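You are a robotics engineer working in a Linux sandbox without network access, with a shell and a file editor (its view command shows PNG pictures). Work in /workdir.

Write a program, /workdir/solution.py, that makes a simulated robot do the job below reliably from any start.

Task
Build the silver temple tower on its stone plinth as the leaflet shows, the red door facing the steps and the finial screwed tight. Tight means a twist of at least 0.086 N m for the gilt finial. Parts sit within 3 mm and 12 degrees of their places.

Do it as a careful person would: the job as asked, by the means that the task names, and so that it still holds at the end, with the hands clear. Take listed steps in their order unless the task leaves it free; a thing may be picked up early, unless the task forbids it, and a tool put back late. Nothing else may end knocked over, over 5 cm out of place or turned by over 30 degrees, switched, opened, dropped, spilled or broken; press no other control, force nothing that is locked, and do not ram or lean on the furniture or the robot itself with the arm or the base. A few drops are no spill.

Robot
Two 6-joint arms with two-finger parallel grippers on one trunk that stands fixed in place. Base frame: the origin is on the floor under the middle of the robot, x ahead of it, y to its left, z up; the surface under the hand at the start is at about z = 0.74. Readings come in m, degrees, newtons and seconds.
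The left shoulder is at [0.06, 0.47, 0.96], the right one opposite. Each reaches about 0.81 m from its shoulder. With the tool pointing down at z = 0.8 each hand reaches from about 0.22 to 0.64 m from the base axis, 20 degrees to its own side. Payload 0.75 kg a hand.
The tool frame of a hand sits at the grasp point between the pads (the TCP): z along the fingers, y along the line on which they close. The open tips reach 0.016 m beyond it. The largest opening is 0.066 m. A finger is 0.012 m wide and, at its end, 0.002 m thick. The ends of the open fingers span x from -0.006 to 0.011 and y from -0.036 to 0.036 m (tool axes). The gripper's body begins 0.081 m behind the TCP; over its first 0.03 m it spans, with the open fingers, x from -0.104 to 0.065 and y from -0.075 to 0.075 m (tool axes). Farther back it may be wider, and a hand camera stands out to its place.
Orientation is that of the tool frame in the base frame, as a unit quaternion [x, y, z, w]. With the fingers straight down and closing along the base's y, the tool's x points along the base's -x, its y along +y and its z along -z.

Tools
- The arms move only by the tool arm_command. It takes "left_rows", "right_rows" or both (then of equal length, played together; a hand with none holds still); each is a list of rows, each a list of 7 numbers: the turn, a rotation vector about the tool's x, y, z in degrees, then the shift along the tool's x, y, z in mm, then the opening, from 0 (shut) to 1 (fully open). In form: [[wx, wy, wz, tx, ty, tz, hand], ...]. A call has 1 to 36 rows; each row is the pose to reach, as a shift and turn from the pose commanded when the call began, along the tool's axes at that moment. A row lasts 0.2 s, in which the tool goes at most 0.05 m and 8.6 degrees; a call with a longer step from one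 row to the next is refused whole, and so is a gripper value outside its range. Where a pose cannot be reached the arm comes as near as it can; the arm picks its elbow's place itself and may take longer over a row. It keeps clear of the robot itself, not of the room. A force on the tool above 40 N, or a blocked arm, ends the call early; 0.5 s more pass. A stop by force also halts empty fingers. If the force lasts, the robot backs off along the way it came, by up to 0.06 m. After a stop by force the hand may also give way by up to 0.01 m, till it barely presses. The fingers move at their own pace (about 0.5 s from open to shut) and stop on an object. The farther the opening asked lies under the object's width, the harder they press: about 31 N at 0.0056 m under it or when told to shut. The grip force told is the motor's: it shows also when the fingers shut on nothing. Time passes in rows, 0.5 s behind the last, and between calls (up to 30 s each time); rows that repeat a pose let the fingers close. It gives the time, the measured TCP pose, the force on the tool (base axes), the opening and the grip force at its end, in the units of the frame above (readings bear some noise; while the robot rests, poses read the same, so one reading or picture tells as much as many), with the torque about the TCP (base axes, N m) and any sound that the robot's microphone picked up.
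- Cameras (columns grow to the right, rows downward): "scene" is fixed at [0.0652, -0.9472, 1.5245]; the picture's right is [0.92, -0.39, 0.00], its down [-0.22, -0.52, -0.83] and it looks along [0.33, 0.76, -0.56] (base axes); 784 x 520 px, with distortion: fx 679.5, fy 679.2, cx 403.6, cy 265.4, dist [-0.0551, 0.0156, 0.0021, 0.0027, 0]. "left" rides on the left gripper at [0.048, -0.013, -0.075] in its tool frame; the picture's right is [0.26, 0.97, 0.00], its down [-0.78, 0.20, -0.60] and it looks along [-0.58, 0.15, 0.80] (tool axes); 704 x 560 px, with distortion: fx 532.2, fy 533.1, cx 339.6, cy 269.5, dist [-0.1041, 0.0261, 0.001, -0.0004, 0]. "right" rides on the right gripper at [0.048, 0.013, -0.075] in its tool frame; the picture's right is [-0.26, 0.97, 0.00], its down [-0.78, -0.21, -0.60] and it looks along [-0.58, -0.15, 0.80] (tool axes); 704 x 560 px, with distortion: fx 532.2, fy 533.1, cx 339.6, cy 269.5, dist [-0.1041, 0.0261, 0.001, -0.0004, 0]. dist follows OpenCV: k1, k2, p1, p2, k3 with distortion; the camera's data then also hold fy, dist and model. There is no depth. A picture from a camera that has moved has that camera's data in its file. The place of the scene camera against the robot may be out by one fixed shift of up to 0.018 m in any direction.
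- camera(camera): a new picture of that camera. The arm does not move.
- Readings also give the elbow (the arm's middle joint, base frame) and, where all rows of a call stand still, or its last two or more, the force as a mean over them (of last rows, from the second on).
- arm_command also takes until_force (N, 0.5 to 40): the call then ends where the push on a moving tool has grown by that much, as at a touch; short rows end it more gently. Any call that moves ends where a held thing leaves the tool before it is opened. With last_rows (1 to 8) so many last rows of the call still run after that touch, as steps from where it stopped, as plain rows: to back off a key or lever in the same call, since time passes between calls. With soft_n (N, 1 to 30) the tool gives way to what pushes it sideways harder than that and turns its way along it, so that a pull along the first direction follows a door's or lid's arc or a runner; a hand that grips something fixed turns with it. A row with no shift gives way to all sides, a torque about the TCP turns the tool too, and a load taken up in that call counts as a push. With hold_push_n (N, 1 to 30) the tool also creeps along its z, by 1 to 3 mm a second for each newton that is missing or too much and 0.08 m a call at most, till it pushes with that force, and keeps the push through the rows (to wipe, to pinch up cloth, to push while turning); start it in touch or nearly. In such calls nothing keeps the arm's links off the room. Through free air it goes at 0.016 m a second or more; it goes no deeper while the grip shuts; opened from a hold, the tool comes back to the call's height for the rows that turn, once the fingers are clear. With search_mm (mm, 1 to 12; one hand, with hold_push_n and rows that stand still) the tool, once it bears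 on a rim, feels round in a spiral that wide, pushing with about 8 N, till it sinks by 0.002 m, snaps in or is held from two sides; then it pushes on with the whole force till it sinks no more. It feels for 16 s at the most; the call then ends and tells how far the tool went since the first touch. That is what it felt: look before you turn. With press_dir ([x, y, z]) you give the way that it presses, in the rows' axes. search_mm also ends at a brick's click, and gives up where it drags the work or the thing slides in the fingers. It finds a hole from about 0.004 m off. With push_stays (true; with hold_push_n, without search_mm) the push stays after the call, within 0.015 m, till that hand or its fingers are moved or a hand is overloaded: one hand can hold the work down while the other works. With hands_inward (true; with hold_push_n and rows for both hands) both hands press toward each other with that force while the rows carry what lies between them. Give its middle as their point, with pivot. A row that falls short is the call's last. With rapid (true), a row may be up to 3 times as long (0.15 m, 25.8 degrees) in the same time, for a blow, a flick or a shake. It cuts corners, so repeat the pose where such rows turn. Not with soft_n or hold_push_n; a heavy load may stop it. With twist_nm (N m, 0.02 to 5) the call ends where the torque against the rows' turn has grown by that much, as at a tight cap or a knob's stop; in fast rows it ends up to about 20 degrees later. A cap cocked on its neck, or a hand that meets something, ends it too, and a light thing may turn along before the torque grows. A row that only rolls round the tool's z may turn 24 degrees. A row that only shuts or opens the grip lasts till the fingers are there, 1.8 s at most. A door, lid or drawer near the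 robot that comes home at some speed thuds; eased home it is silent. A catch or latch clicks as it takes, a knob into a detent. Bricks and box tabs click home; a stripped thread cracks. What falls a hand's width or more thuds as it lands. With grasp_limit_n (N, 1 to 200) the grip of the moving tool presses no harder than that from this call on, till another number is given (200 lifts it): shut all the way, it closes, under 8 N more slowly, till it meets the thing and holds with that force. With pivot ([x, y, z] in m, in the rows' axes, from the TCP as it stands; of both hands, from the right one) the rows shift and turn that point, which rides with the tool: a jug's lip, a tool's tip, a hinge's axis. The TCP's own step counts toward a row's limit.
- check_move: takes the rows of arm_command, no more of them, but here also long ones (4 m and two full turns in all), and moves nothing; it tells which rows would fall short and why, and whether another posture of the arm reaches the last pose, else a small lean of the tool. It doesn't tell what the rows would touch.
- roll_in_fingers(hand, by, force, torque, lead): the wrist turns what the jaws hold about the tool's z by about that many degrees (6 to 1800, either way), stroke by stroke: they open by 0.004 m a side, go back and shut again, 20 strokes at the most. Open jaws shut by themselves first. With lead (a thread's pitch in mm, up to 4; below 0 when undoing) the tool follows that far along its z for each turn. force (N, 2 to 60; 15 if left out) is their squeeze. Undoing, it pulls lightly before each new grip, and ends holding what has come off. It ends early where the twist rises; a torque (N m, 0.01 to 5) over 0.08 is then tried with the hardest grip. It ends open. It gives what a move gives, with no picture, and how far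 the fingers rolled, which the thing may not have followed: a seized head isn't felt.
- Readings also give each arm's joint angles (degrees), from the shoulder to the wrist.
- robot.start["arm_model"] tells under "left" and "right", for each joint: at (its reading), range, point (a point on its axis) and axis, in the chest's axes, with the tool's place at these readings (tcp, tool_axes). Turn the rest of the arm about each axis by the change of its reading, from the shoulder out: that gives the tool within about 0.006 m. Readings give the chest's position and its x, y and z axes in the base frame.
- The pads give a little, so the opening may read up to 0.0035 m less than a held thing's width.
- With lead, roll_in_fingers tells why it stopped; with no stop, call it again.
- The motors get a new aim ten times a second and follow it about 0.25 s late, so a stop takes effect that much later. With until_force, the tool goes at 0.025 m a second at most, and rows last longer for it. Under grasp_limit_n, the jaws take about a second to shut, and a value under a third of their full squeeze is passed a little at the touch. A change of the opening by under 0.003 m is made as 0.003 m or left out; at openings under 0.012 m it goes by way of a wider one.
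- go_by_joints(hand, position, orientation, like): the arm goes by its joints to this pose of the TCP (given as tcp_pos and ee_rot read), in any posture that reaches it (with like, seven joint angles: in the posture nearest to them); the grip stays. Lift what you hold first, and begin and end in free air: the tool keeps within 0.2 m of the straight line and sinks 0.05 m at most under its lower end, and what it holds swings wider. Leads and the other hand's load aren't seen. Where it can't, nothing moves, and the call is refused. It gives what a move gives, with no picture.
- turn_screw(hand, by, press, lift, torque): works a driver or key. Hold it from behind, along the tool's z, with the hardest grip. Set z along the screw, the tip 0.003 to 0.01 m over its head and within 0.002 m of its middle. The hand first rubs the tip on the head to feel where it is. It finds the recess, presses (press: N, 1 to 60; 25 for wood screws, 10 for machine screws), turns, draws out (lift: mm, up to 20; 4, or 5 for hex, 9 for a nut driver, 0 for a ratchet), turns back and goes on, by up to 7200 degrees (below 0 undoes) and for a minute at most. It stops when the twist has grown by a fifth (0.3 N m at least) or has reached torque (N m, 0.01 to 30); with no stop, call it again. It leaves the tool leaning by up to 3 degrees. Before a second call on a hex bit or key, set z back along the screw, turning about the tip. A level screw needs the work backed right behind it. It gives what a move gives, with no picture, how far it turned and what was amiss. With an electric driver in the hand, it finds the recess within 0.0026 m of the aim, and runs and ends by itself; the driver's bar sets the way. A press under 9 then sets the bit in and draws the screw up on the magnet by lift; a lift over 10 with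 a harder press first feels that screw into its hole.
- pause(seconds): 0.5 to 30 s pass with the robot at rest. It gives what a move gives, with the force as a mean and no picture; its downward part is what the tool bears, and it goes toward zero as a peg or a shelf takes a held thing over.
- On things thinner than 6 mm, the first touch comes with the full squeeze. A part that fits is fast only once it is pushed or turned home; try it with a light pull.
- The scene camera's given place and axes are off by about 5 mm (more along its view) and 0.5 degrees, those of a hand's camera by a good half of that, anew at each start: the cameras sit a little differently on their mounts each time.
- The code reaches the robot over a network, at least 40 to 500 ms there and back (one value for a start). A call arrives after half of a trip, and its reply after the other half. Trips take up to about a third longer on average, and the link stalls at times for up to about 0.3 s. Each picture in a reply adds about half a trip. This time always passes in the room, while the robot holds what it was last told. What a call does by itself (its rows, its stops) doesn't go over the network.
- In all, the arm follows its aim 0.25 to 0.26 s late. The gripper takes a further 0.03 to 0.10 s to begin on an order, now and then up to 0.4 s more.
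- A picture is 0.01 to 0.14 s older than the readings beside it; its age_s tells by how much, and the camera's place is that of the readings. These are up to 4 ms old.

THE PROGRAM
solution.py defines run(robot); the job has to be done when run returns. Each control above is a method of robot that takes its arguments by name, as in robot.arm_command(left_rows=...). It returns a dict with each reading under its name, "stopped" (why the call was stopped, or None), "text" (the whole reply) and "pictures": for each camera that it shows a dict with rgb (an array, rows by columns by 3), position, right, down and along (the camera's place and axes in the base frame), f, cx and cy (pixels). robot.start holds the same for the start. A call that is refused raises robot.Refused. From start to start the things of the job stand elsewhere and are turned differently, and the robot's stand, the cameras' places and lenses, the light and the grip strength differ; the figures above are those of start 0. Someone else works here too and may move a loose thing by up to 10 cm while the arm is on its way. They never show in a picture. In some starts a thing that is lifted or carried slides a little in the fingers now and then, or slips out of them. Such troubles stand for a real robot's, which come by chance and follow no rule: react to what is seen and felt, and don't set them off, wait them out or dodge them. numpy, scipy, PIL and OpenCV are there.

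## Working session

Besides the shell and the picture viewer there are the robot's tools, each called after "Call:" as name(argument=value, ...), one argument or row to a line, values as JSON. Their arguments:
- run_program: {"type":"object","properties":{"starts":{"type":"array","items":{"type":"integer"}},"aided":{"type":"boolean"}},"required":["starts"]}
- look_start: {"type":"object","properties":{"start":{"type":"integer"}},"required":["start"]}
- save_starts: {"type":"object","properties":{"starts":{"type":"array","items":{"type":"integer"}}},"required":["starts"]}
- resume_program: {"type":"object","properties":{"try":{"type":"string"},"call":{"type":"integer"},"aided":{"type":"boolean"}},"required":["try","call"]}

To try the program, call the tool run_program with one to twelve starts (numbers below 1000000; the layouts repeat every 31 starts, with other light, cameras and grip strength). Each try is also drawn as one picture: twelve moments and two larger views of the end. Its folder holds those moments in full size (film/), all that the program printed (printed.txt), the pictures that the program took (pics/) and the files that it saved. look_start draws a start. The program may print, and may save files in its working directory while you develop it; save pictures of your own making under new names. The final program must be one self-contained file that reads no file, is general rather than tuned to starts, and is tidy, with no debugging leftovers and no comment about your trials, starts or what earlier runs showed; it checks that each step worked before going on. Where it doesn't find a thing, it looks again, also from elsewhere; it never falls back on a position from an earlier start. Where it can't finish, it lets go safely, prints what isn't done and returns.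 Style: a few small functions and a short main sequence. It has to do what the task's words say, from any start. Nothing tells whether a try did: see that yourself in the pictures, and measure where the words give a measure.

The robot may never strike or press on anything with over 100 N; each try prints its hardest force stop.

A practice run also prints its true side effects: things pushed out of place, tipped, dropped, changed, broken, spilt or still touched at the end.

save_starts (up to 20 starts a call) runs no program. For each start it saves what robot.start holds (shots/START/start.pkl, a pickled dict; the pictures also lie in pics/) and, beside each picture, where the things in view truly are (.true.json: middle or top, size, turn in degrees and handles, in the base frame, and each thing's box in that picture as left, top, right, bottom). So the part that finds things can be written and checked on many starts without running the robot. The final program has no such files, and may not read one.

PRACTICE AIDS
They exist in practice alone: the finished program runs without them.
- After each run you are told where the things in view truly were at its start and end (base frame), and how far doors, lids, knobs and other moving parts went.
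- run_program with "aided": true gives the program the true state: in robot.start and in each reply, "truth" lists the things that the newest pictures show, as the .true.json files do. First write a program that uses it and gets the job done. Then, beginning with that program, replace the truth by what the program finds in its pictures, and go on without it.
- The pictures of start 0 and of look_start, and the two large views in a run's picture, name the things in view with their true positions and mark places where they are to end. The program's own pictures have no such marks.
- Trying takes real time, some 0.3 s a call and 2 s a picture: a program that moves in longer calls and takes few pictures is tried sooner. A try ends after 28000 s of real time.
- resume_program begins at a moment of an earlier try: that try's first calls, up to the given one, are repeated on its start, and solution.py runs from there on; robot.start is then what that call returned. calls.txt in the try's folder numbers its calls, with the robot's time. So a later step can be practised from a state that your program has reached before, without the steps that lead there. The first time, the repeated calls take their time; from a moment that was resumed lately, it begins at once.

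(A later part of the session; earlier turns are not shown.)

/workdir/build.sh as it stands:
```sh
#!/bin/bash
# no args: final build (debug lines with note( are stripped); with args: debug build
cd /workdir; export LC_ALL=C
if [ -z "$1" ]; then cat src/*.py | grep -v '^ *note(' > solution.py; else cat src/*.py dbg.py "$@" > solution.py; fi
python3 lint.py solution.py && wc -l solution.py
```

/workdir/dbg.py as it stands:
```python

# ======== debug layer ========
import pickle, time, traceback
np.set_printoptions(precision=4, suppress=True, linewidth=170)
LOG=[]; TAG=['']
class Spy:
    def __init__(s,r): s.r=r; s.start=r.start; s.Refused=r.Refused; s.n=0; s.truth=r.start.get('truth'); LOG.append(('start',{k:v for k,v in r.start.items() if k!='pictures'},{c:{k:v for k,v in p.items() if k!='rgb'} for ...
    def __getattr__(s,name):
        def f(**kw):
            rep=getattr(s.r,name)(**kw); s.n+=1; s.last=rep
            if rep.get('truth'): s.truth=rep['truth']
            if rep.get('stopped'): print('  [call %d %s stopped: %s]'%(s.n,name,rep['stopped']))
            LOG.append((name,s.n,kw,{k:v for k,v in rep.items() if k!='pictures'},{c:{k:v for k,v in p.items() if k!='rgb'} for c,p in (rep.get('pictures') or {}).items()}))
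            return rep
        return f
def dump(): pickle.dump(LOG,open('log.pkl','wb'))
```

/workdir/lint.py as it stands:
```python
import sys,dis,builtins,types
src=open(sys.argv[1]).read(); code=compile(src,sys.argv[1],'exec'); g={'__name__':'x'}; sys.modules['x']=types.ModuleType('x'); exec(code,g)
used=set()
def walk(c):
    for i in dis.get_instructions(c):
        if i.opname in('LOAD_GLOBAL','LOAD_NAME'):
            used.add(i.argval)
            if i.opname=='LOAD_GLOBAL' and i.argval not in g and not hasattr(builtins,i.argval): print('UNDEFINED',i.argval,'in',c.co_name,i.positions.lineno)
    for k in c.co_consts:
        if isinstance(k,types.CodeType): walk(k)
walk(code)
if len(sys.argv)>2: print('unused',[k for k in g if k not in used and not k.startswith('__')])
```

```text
304 Trying again, as DROP terrace h 0.24.
361 Trying again, as the terrace is not where it should be.
440 Trying again, as the terrace is not where it should be.
586 Trying again, as DROP shrine room h 0.07.
842 Trying again, as the shrine room cannot be taken where it is.
905 Trying again, as the shrine room cannot be taken where it is.
966 Trying again, as the shrine room cannot be taken where it is.
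1027 Trying again, as the shrine room cannot be taken where it is.
1088 Trying again, as the shrine room cannot be taken where it is.
1149 Trying again, as the shrine room cannot be taken where it is.
1158 Not done: the shrine room is not on the tower, the widest roof is not on the tower, the spacer is not on the tower, the wide roof is not on the tower, the spacer is not on the tower, the medium roof is not on the tower, the spacer is not on the tower, the narrow roof is not on the tower, the spacer is not on the tower, the narrowest roof is not on the tower, the crown block is not on the tower, th

start 346: the program ran to its end; ended at 955 s after 400 calls; force stops 0; side effects: tw terrace on the floor; picture: runs/034_start346/film.png
truly, at the start (base frame, m): stone plinth middle [0.465, 0.051, 0.851], turned -176.0 degrees; silver terrace middle [0.609, -0.027, 0.747], turned 24.0 degrees; silver shrine room middle [0.617, 0.064, 0.755], turned -10.0 degrees; widest silver roof middle [0.622, 0.285, 0.748], turned 132.0 degrees; gilt spacer middle [0.467, -0.062, 0.745], turned 18.0 degrees; wide silver roof middle [0.537, -0.224, 0.748], turned 97.0 degrees; gilt spacer middle [0.357, 0.222, 0.745], turned -123.0 degrees; medium silver roof middle [0.295, -0.03, 0.748], turned -138.0 degrees; gilt spacer middle [0.552, -0.162, 0.745], turned 17.0 degrees; narrow silver roof middle [0.643, -0.192, 0.748], turned -128.0 degrees; gilt spacer middle [0.416, 0.257, 0.745], turned -155.0 degrees; narrowest silver roof middle [0.358, -0.152, 0.748], turned -163.0 degrees; silver crown block middle [0.444, -0.169, 0.745], turned -100.0 degrees; gilt finial middle [0.43, -0.257, 0.749], turned -53.0 degrees; yellow calico mop middle [0.375, -0.405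, 0.748], turned -90.0 degrees; small brass gear middle [0.407, 0.445, 0.752], turned -90.0 degrees
truly, at the end (base frame, m): stone plinth middle [0.366, 0.077, 0.851], turned -175.0 degrees; silver shrine room middle [0.617, 0.064, 0.755], turned -10.0 degrees; widest silver roof middle [0.622, 0.285, 0.748], turned 132.0 degrees; gilt spacer middle [0.467, -0.062, 0.745], turned 18.0 degrees; wide silver roof middle [0.537, -0.224, 0.748], turned 97.0 degrees; gilt spacer middle [0.357, 0.222, 0.745], turned -123.0 degrees; medium silver roof middle [0.295, -0.03, 0.748], turned -138.0 degrees; gilt spacer middle [0.552, -0.162, 0.745], turned 17.0 degrees; narrow silver roof middle [0.643, -0.192, 0.748], turned -128.0 degrees; gilt spacer middle [0.416, 0.257, 0.745], turned -155.0 degrees; narrowest silver roof middle [0.358, -0.152, 0.748], turned -163.0 degrees; silver crown block middle [0.444, -0.169, 0.745], turned -100.0 degrees; gilt finial middle [0.43, -0.257, 0.749], turned -53.0 degrees; red polish stick middle [0.309, -0.42, 0.767], turned -100.0 degrees; knurled steel nut middle [0.322, 0.44, 0.753], turned -90.0 degrees; knurled steel nut middle [0.322, 0.495, 0.753], turned -90.0 degrees
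78 Trying again, as DROP terrace h 0.24.
131 Trying again, as the terrace is not to be seen.
183 Trying again, as the terrace is not to be seen.
235 Trying again, as the terrace is not to be seen.
287 Trying again, as the terrace is not to be seen.
339 Trying again, as the terrace is not to be seen.
391 Trying again, as the terrace is not to be seen.
399 Not done: the terrace is not on the tower, the shrine room is not on the tower, the widest roof is not on the tower, the spacer is not on the tower, the wide roof is not on the tower, the spacer is not on the tower, the medium roof is not on the tower, the spacer is not on the tower, the narrow roof is not on the tower, the spacer is not on the tower, the narrowest roof is not on the tower, the cr

start 347: the program ran to its end; ended at 1132 s after 483 calls; force stops 0; side effects: none; picture: runs/034_start347/film.png
truly, at the start (base frame, m): stone plinth middle [0.402, 0.05, 0.851], turned 172.0 degrees; silver terrace middle [0.586, -0.191, 0.747], turned -178.0 degrees; silver shrine room middle [0.526, 0.097, 0.755], turned 150.0 degrees; widest silver roof middle [0.473, 0.186, 0.748], turned 177.0 degrees; gilt spacer middle [0.534, 0.149, 0.745], turned -22.0 degrees; wide silver roof middle [0.218, 0.067, 0.748], turned -82.0 degrees; gilt spacer middle [0.359, 0.149, 0.745], turned -112.0 degrees; medium silver roof middle [0.487, 0.414, 0.748], turned 96.0 degrees; gilt spacer middle [0.474, -0.071, 0.745], turned 9.0 degrees; narrow silver roof middle [0.455, -0.155, 0.748], turned -40.0 degrees; gilt spacer middle [0.492, -0.007, 0.745], turned 169.0 degrees; narrowest silver roof middle [0.212, -0.184, 0.748], turned 169.0 degrees; silver crown block middle [0.303, 0.095, 0.745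], turned 4.0 degrees; gilt finial middle [0.332, -0.055, 0.749], turned 147.0 degrees; yellow calico mop middle [0.275, -0.305, 0.748], turned -90.0 degrees; red polish stick middle [0.209, -0.32, 0.767], turned -100.0 degrees
truly, at the end (base frame, m): stone plinth middle [0.352, 0.051, 0.851], turned 173.0 degrees; silver terrace middle [0.227, 0.005, 0.747], turned -102.0 degrees; silver shrine room middle [0.526, 0.097, 0.755], turned 150.0 degrees; widest silver roof middle [0.473, 0.186, 0.748], turned 177.0 degrees; gilt spacer middle [0.534, 0.149, 0.745], turned -22.0 degrees; wide silver roof middle [0.216, 0.07, 0.748], turned -80.0 degrees; gilt spacer middle [0.359, 0.149, 0.745], turned -112.0 degrees; medium silver roof middle [0.487, 0.414, 0.748], turned 96.0 degrees; gilt spacer middle [0.474, -0.071, 0.745], turned 9.0 degrees; narrow silver roof middle [0.455, -0.155, 0.748], turned -40.0 degrees; gilt spacer middle [0.492, -0.007, 0.745], turned 169.0 degrees; narrowest silver roof middle [0.212, -0.184, 0.748], turned 169.0 degrees; silver crown block middle [0.293, 0.155, 0.745], turned 3.0 degrees; gilt finial middle [0.332, -0.055, 0.749], turned 147.0 degrees; tan polish stick middle [0.209, -0.448, 0.767], turned -86.0 degrees; blue polish stick middle [0.209, -0.384, 0.767], turned -93.0 degrees
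95   [call 95 arm_command stopped: stopped in row 6 (right hand): the held thing left the tool; the commanded pose is now the measured one]
95 Trying again, as stopped in row 6 (right hand): the held thing left the tool; the commanded pose is now the measured one.
161 Trying again, as DROP terrace h 0.07.
214 Trying again, as the terrace cannot be taken where it is.
266 Trying again, as the terrace cannot be taken where it is.
318 Trying again, as the terrace cannot be taken where it is.
370 Trying again, as the terrace cannot be taken where it is.
422 Trying again, as the terrace cannot be taken where it is.
474 Trying again, as the terrace cannot be taken where it is.
482 Not done: the terrace is not on the tower, the shrine room is not on the tower, the widest roof is not on the tower, the spacer is not on the tower, the wide roof is not on the tower, the spacer is not on the tower, the medium roof is not on the tower, the spacer is not on the tower, the narrow roof is not on the tower, the spacer is not on the tower, the narrowest roof is not on the tower, the cr

start 349: the program ran to its end; ended at 1795 s after 756 calls; force stops 0; side effects: none; picture: runs/034_start349/film.png
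truly, at the start (base frame, m): stone plinth middle [0.369, -0.037, 0.851], turned 161.0 degrees; silver terrace middle [0.432, -0.308, 0.747], turned -22.0 degrees; silver shrine room middle [0.643, 0.099, 0.755], turned 77.0 degrees; widest silver roof middle [0.494, 0.11, 0.748], turned -5.0 degrees; gilt spacer middle [0.297, 0.156, 0.745], turned 61.0 degrees; wide silver roof middle [0.511, -0.119, 0.748], turned -47.0 degrees; gilt spacer middle [0.32, 0.088, 0.745], turned 90.0 degrees; medium silver roof middle [0.488, -0.032, 0.748], turned -3.0 degrees; gilt spacer middle [0.652, -0.101, 0.745], turned -165.0 degrees; narrow silver roof middle [0.297, -0.248, 0.748], turned 26.0 degrees; gilt spacer middle [0.59, 0.175, 0.745], turned 25.0 degrees; narrowest silver roof middle [0.609, -0.33, 0.748], turned 122.0 degrees; silver crown block middle [0.629, -0.163, 0.745], turned -94.0 degrees; gilt finial middle [0.361, 0.176, 0.749], turned 161.0 degrees; red polish stick middle [0.309, -0.47, 0.767], turned -100.0 degrees; yellow calico mop middle [0.375, -0.455, 0.748], turned -90.0 degrees
truly, at the end (base frame, m): stone plinth middle [0.369, -0.037, 0.851], turned 161.0 degrees; silver terrace middle [0.366, -0.045, 0.775], turned -109.0 degrees; silver shrine room middle [0.34, -0.122, 0.757], turned 178.0 degrees; widest silver roof middle [0.494, 0.11, 0.748], turned -5.0 degrees; gilt spacer middle [0.297, 0.156, 0.745], turned 61.0 degrees; wide silver roof middle [0.512, -0.121, 0.748], turned -49.0 degrees; gilt spacer middle [0.32, 0.088, 0.745], turned 90.0 degrees; medium silver roof middle [0.488, -0.031, 0.748], turned -2.0 degrees; gilt spacer middle [0.652, -0.101, 0.745], turned -165.0 degrees; narrow silver roof middle [0.297,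 -0.248, 0.748], turned 26.0 degrees; gilt spacer middle [0.59, 0.175, 0.745], turned 25.0 degrees; narrowest silver roof middle [0.609, -0.33, 0.748], turned 122.0 degrees; silver crown block middle [0.629, -0.163, 0.745], turned -94.0 degrees; gilt finial middle [0.361, 0.176, 0.749], turned 161.0 degrees; red polish stick middle [0.309, -0.47, 0.767], turned -100.0 degrees; blue polish stick middle [0.309, -0.534, 0.767], turned -93.0 degrees
54 Trying again, as DROP terrace h 0.24.
183 Trying again, as DROP terrace h 0.24.
429 Trying again, as DROP shrine room h 0.24.
482 Trying again, as the shrine room is not where it should be.
533 Trying again, as the shrine room cannot be taken where it is.
585 Trying again, as the shrine room cannot be taken where it is.
637 Trying again, as the shrine room cannot be taken where it is.
693 Trying again, as the shrine room is not where it should be.
747 Trying again, as the shrine room is not where it should be.
755 Not done: the shrine room is not on the tower, the widest roof is not on the tower, the spacer is not on the tower, the wide roof is not on the tower, the spacer is not on the tower, the medium roof is not on the tower, the spacer is not on the tower, the narrow roof is not on the tower, the spacer is not on the tower, the narrowest roof is not on the tower, the crown block is not on the tower, th

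start 355: the program ran to its end; ended at 3409 s after 1339 calls; force stops 0; side effects: none; picture: runs/034_start355/film.png
truly, at the start (base frame, m): stone plinth middle [0.418, 0.015, 0.851], turned 180.0 degrees; silver terrace middle [0.481, -0.224, 0.747], turned -128.0 degrees; silver shrine room middle [0.271, 0.169, 0.755], turned -53.0 degrees; widest silver roof middle [0.48, 0.276, 0.748], turned -139.0 degrees; gilt spacer middle [0.495, 0.409, 0.745], turned 11.0 degrees; wide silver roof middle [0.532, -0.064, 0.748], turned 3.0 degrees; gilt spacer middle [0.442, 0.144, 0.745], turned 75.0 degrees; medium silver roof middle [0.313, -0.047, 0.748], turned -46.0 degrees; gilt spacer middle [0.248, -0.133, 0.745], turned 163.0 degrees; narrow silver roof middle [0.341, -0.124, 0.748], turned -57.0 degrees; gilt spacer middle [0.593, 0.041, 0.745], turned -170.0 degrees; narrowest silver roof middle [0.247, 0.075, 0.748], turned -99.0 degrees; silver crown block middle [0.577, 0.1, 0.745], turned -168.0 degrees; gilt finial middle [0.386, 0.195, 0.749], turned 21.0 degrees; yellow calico mop middle [0.325, -0.305, 0.748], turned -90.0 degrees; red polish stick middle [0.259, -0.32, 0.767], turned -100.0 degrees
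truly, at the end (base frame, m): stone plinth middle [0.374, 0.074, 0.851], turned 178.0 degrees; silver terrace middle [0.374, 0.066, 0.775], turned -93.0 degrees; silver shrine room middle [0.252, 0.133, 0.757], turned -44.0 degrees; widest silver roof middle [0.48, 0.276, 0.748], turned -139.0 degrees; gilt spacer middle [0.495, 0.409, 0.745], turned 11.0 degrees; wide silver roof middle [0.532, -0.064, 0.748], turned 3.0 degrees; gilt spacer middle [0.442, 0.144, 0.745], turned 75.0 degrees; medium silver roof middle [0.269, -0.077, 0.748], turned 28.0 degrees; gilt spacer middle [0.248, -0.133, 0.745], turned 163.0 degrees; narrow silver roof middle [0.341, -0.124, 0.748], turned -57.0 degrees; gilt spacer middle [0.593, 0.041, 0.745], turned -170.0 degrees; narrowest silver roof middle [0.247, 0.073, 0.748], turned -94.0 degrees; silver crown block middle [0.577, 0.1, 0.745], turned -168.0 degrees; gilt finial middle [0.386, 0.195, 0.749], turned 21.0 degrees; tan polish stick middle [0.259, -0.448, 0.767], turned -86.0 degrees; blue polish stick middle [0.259, -0.384, 0.767], turned -93.0 degrees
99 Trying again, as DROP terrace h 0.24.
160 Trying again, as the terrace is not between the pads, which are 13 mm apart.
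363 Trying again, as DROP terrace h 0.07.
484 Trying again, as the terrace is not where it should be.
706   [call 706 arm_command stopped: stopped in row 6 (right hand): the held thing left the tool; the commanded pose is now the measured one]
706 Trying again, as stopped in row 6 (right hand): the held thing left the tool; the commanded pose is now the measured one.
782 Trying again, as DROP shrine room h 0.07.
1033 Trying again, as the shrine room cannot be taken where it is.
1097 Trying again, as the shrine room cannot be taken where it is.
1161 Trying again, as the shrine room cannot be taken where it is.
1225 Trying again, as the shrine room cannot be taken where it is.
1278 Trying again, as the shrine room cannot be taken where it is.
1330 Trying again, as the shrine room cannot be taken where it is.
1338 Not done: the shrine room is not on the tower, the widest roof is not on the tower, the spacer is not on the tower, the wide roof is not on the tower, the spacer is not on the tower, the medium roof is not on the tower, the spacer is not on the tower, the narrow roof is not on the tower, the spacer is not on the tower, the narrowest roof is not on the tower, the crown block is not on the tower, th

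start 356: the program ran to its end; ended at 1393 s after 603 calls; force stops 0; side effects: none; picture: runs/034_start356/film.png
truly, at the start (base frame, m): stone plinth middle [0.393, 0.033, 0.851], turned -18.0 degrees; silver terrace middle [0.572, -0.2, 0.747], turned 69.0 degrees; silver shrine room middle [0.527, 0.314, 0.755], turned -156.0 degrees; widest silver roof middle [0.425, 0.197, 0.748], turned -143.0 degrees; gilt spacer middle [0.29, 0.031, 0.745], turned -133.0 degrees; wide silver roof middle [0.291, -0.283, 0.748], turned -70.0 degrees; gilt spacer middle [0.527, 0.007, 0.745], turned -165.0 degrees; medium silver roof middle [0.264, -0.093, 0.748], turned 178.0 degrees; gilt spacer middle [0.346, -0.216, 0.745], turned -58.0 degrees; narrow silver roof middle [0.354, -0.127, 0.748], turned 44.0 degrees; gilt spacer middle [0.523, 0.158, 0.745], turned 148.0 degrees; narrowest silver roof middle [0.438, -0.234, 0.748], turned 128.0 degrees; silver crown block middle [0.445, 0.324, 0.745], turned -47.0 degrees; gilt finial middle [0.318, 0.177, 0.749], turned -149.0 degrees; small brass gear middle [0.357, 0.445, 0.752], turned -90.0 degrees; knurled steel nut middle [0.272, 0.44, 0.753], turned -90.0 degrees
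truly, at the end (base frame, m): stone plinth middle [0.37, 0.048, 0.851], turned -17.0 degrees; silver terrace middle [0.372, 0.057, 0.775], turned -16.0 degrees; silver shrine room middle [0.464, 0.042, 0.757], turned 30.0 degrees; widest silver roof middle [0.425, 0.197, 0.748], turned -143.0 degrees; gilt spacer middle [0.242, 0.028, 0.745], turned -134.0 degrees; wide silver roof middle [0.291, -0.283, 0.748], turned -70.0 degrees; gilt spacer middle [0.527, 0.007, 0.745], turned -165.0 degrees; medium silver roof middle [0.264, -0.093, 0.748], turned 178.0 degrees; gilt spacer middle [0.346, -0.216, 0.745], turned -58.0 degrees; narrow silver roof middle [0.343, -0.143, 0.748], turned 16.0 degrees; gilt spacer middle [0.523, 0.158, 0.745], turned 148.0 degrees; narrowest silver roof middle [0.438, -0.234, 0.748], turned 128.0 degrees; silver crown block middle [0.445, 0.324, 0.745], turned -47.0 degrees; gilt finial middle [0.318, 0.177, 0.749], turned -149.0 degrees; red polish stick middle [0.259, -0.42, 0.767], turned -100.0 degrees; blue polish stick middle [0.259, -0.484, 0.767], turned -93.0 degrees
91 Trying again, as DROP terrace h 0.24.
153 Trying again, as DROP terrace h 0.24.
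267 Trying again, as DROP shrine room h 0.07.
321 Trying again, as the shrine room is not where it should be.
375 Trying again, as the shrine room is not where it should be.
430 Trying again, as the shrine room is not where it should be.
485 Trying again, as the shrine room is not where it should be.
540 Trying again, as the shrine room is not where it should be.
594 Trying again, as the shrine room is not where it should be.
602 Not done: the shrine room is not on the tower, the widest roof is not on the tower, the spacer is not on the tower, the wide roof is not on the tower, the spacer is not on the tower, the medium roof is not on the tower, the spacer is not on the tower, the narrow roof is not on the tower, the spacer is not on the tower, the narrowest roof is not on the tower, the crown block is not on the tower, th

start 358: the program ran to its end; ended at 3232 s after 1447 calls; force stops 0; side effects: none; picture: runs/034_start358/film.png
truly, at the start (base frame, m): stone plinth middle [0.43, -0.1, 0.851], turned -125.0 degrees; silver terrace middle [0.593, -0.206, 0.747], turned 173.0 degrees; silver shrine room middle [0.388, 0.181, 0.755], turned 118.0 degrees; widest silver roof middle [0.533, 0.275, 0.748], turned 145.0 degrees; gilt spacer middle [0.314, 0.258, 0.745], turned 26.0 degrees; wide silver roof middle [0.3, -0.201, 0.748], turned -167.0 degrees; gilt spacer middle [0.468, 0.012, 0.745], turned 96.0 degrees; medium silver roof middle [0.298, 0.183, 0.748], turned -102.0 degrees; gilt spacer middle [0.605, -0.108, 0.745], turned 151.0 degrees; narrow silver roof middle [0.378, -0.312, 0.748], turned 124.0 degrees; gilt spacer middle [0.602, -0.051, 0.745], turned -8.0 degrees; narrowest silver roof middle [0.468, -0.231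, 0.748], turned -157.0 degrees; silver crown block middle [0.378, 0.118, 0.745], turned 65.0 degrees; gilt finial middle [0.416, 0.048, 0.749], turned 60.0 degrees; yellow calico mop middle [0.325, -0.405, 0.748], turned -90.0 degrees; red polish stick middle [0.259, -0.42, 0.767], turned -100.0 degrees
truly, at the end (base frame, m): stone plinth middle [0.429, -0.101, 0.851], turned -125.0 degrees; silver terrace middle [0.436, -0.106, 0.775], turned -35.0 degrees; silver shrine room middle [0.436, -0.106, 0.797], turned -126.0 degrees; widest silver roof middle [0.436, -0.106, 0.82], turned -35.0 degrees; gilt spacer middle [0.314, 0.258, 0.745], turned 26.0 degrees; wide silver roof middle [0.436, -0.106, 0.848], turned -126.0 degrees; medium silver roof middle [0.268, -0.043, 0.748], turned -156.0 degrees; gilt spacer middle [0.436, -0.106, 0.862], turned 54.0 degrees; narrow silver roof middle [0.378, -0.312, 0.748], turned 124.0 degrees; gilt spacer middle [0.602, -0.051, 0.745], turned -8.0 degrees; narrowest silver roof middle [0.468, -0.231, 0.748], turned -157.0 degrees; silver crown block middle [0.378, 0.118, 0.745], turned 65.0 degrees; gilt finial middle [0.416, 0.048, 0.749], turned 60.0 degrees; yellow calico mop middle [0.325, -0.405, 0.748], turned -90.0 degrees; red polish stick middle [0.259, -0.42, 0.767], turned -100.0 degrees; steel roller middle [0.46, 0.475, 0.765], turned -2.0 degrees
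58 Trying again, as DROP terrace h 0.24.
123 Trying again, as DROP terrace h 0.24.
324 Trying again, as the shrine room is not where it should be.
414 Trying again, as DROP shrine room h 0.24.
578 Trying again, as DROP widest roof h 0.24.
651 Trying again, as DROP widest roof h 0.24.
1022   [call 1022 arm_command stopped: stopped in row 6 (right hand): the held thing left the tool; the commanded pose is now the measured one]
1022 Trying again, as stopped in row 6 (right hand): the held thing left the tool; the commanded pose is now the measured one.
1085 Trying again, as DROP wide roof h 0.24.
1240 Trying again, as DROP medium roof h 0.24.
1446 CRASH Traceback (most recent call last):
  File "solution.py", line 1441, in carry_out
    thread(bench, move.arm, move.goal)
    ~~~~~~^^^^^^^^^^^^^^^^^^^^^^^^^^^^
  File "solution.py", line 1261, in thread
    goal = sight_rod(bench, arm, goal)
  File "solution.py", line 1596, in sight_rod
    if not sum(DROPS.values()): put_back(bench,arm); raise RuntimeError('test over')

start 319: the program ran to its end; ended at 1494 s after 611 calls; force stops 0; side effects: none; picture: runs/034_start319/film.png
truly, at the start (base frame, m): stone plinth middle [0.352, 0.172, 0.851], turned 75.0 degrees; silver terrace middle [0.439, 0.043, 0.747], turned -99.0 degrees; silver shrine room middle [0.467, 0.198, 0.755], turned 5.0 degrees; widest silver roof middle [0.291, 0.3, 0.748], turned 28.0 degrees; gilt spacer middle [0.463, 0.123, 0.745], turned 157.0 degrees; wide silver roof middle [0.204, -0.114, 0.748], turned -4.0 degrees; gilt spacer middle [0.52, 0.03, 0.745], turned -87.0 degrees; medium silver roof middle [0.219, 0.084, 0.748], turned -6.0 degrees; gilt spacer middle [0.492, -0.089, 0.745], turned -125.0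 degrees; narrow silver roof middle [0.257, -0.223, 0.748], turned -70.0 degrees; gilt spacer middle [0.296, 0.001, 0.745], turned 93.0 degrees; narrowest silver roof middle [0.371, -0.001, 0.748], turned 160.0 degrees; silver crown block middle [0.33, -0.083, 0.745], turned 104.0 degrees; gilt finial middle [0.217, 0.019, 0.749], turned 107.0 degrees; yellow calico mop middle [0.275, -0.355, 0.748], turned -90.0 degrees; red polish stick middle [0.209, -0.37, 0.767], turned -100.0 degrees
truly, at the end (base frame, m): stone plinth middle [0.351, 0.201, 0.851], turned 75.0 degrees; silver terrace middle [0.294, 0.002, 0.758], turned 97.0 degrees; silver shrine room middle [0.467, 0.198, 0.755], turned 5.0 degrees; widest silver roof middle [0.213, 0.116, 0.752], turned 173.0 degrees; gilt spacer middle [0.463, 0.123, 0.745], turned 157.0 degrees; wide silver roof middle [0.204, -0.114, 0.748], turned -4.0 degrees; gilt spacer middle [0.52, 0.03, 0.745], turned -87.0 degrees; medium silver roof middle [0.219, 0.078, 0.748], turned -6.0 degrees; gilt spacer middle [0.492, -0.089, 0.745], turned -125.0 degrees; narrow silver roof middle [0.257, -0.223, 0.748], turned -70.0 degrees; gilt spacer middle [0.294, -0.003, 0.745], turned 98.0 degrees; narrowest silver roof middle [0.374, -0.004, 0.748], turned 158.0 degrees; silver crown block middle [0.33, -0.083, 0.745], turned 104.0 degrees; gilt finial middle [0.217, 0.019, 0.749], turned 107.0 degrees; blue polish stick middle [0.209, -0.434, 0.767], turned -93.0 degrees; tan polish stick middle [0.209, -0.498, 0.767], turned -86.0 degrees
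97 Trying again, as DROP terrace h 0.24.
158   [call 158 arm_command stopped: stopped in row 5 (right hand): the held thing left the tool; the commanded pose is now the measured one]
158 Trying again, as stopped in row 5 (right hand): the held thing left the tool; the commanded pose is now the measured one.
291 Trying again, as DROP terrace h 0.24.
342 Trying again, as the terrace cannot be taken where it is.
394 Trying again, as the terrace cannot be taken where it is.
446 Trying again, as the terrace cannot be taken where it is.
498 Trying again, as the terrace cannot be taken where it is.
550 Trying again, as the terrace cannot be taken where it is.
602 Trying again, as the terrace cannot be taken where it is.
610 Not done: the terrace is not on the tower, the shrine room is not on the tower, the widest roof is not on the tower, the spacer is not on the tower, the wide roof is not on the tower, the spacer is not on the tower, the medium roof is not on the tower, the spacer is not on the tower, the narrow roof is not on the tower, the spacer is not on the tower, the narrowest roof is not on the tower, the cr

start 322: the program ran to its end; ended at 961 s after 399 calls; force stops 0; side effects: tw terrace is still touched; picture: runs/034_start322/film.png
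truly, at the start (base frame, m): stone plinth middle [0.472, 0.078, 0.851], turned -84.0 degrees; silver terrace middle [0.444, -0.08, 0.747], turned 29.0 degrees; silver shrine room middle [0.597, 0.243, 0.755], turned -152.0 degrees; widest silver roof middle [0.296, 0.441, 0.748], turned 99.0 degrees; gilt spacer middle [0.518, 0.197, 0.745], turned 175.0 degrees; wide silver roof middle [0.316, -0.145, 0.748], turned -128.0 degrees; gilt spacer middle [0.5, 0.272, 0.745], turned -166.0 degrees; medium silver roof middle [0.406, 0.195, 0.748], turned -137.0 degrees; gilt spacer middle [0.35, 0.0, 0.745], turned 66.0 degrees; narrow silver roof middle [0.293, 0.071, 0.748], turned 6.0 degrees; gilt spacer middle [0.32, 0.37, 0.745], turned -180.0 degrees; narrowest silver roof middle [0.251, 0.187, 0.748], turned 162.0 degrees; silver crown block middle [0.342, -0.065, 0.745], turned 171.0 degrees; gilt finial middle [0.349, 0.314, 0.749], turned 2.0 degrees; steel roller middle [0.46, 0.625, 0.765], turned -2.0 degrees; small brass gear middle [0.357, 0.595, 0.752], turned -90.0 degrees
truly, at the end (base frame, m): stone plinth middle [0.407, 0.091, 0.851], turned -83.0 degrees; silver shrine room middle [0.597, 0.243, 0.755], turned -152.0 degrees; widest silver roof middle [0.296, 0.441, 0.748], turned 99.0 degrees; gilt spacer middle [0.518, 0.197, 0.745], turned 175.0 degrees; wide silver roof middle [0.316, -0.145, 0.748], turned -128.0 degrees; gilt spacer middle [0.5, 0.272, 0.745], turned -166.0 degrees; medium silver roof middle [0.406, 0.195, 0.748], turned -137.0 degrees; gilt spacer middle [0.35, 0.0, 0.745], turned 66.0 degrees; narrow silver roof middle [0.219, 0.048, 0.748], turned 15.0 degrees; gilt spacer middle [0.32, 0.37, 0.745], turned -180.0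 degrees; narrowest silver roof middle [0.251, 0.187, 0.748], turned 162.0 degrees; silver crown block middle [0.342, -0.065, 0.745], turned 171.0 degrees; gilt finial middle [0.349, 0.314, 0.749], turned 2.0 degrees; green polish stick middle [0.259, -0.462, 0.767], turned -79.0 degrees; tan polish stick middle [0.259, -0.398, 0.767], turned -86.0 degrees; purple rouge mop middle [0.325, -0.465, 0.748], turned -90.0 degrees
78 Trying again, as DROP terrace h 0.24.
130 Trying again, as the terrace is not to be seen.
182 Trying again, as the terrace is not to be seen.
234 Trying again, as the terrace is not to be seen.
286 Trying again, as the terrace is not to be seen.
338 Trying again, as the terrace is not to be seen.
390 Trying again, as the terrace is not to be seen.
398 Not done: the terrace is not on the tower, the shrine room is not on the tower, the widest roof is not on the tower, the spacer is not on the tower, the wide roof is not on the tower, the spacer is not on the tower, the medium roof is not on the tower, the spacer is not on the tower, the narrow roof is not on the tower, the spacer is not on the tower, the narrowest roof is not on the tower, the cr
```

```bash
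cd /workdir && ./build.sh && awk 'length>120' solution.py; grep -c 'note(\|DROP' solution.py; rm -rf src_035; cp -r src src_035; cp solution.py clean_035.py
```

```text
1516 solution.py
0
```

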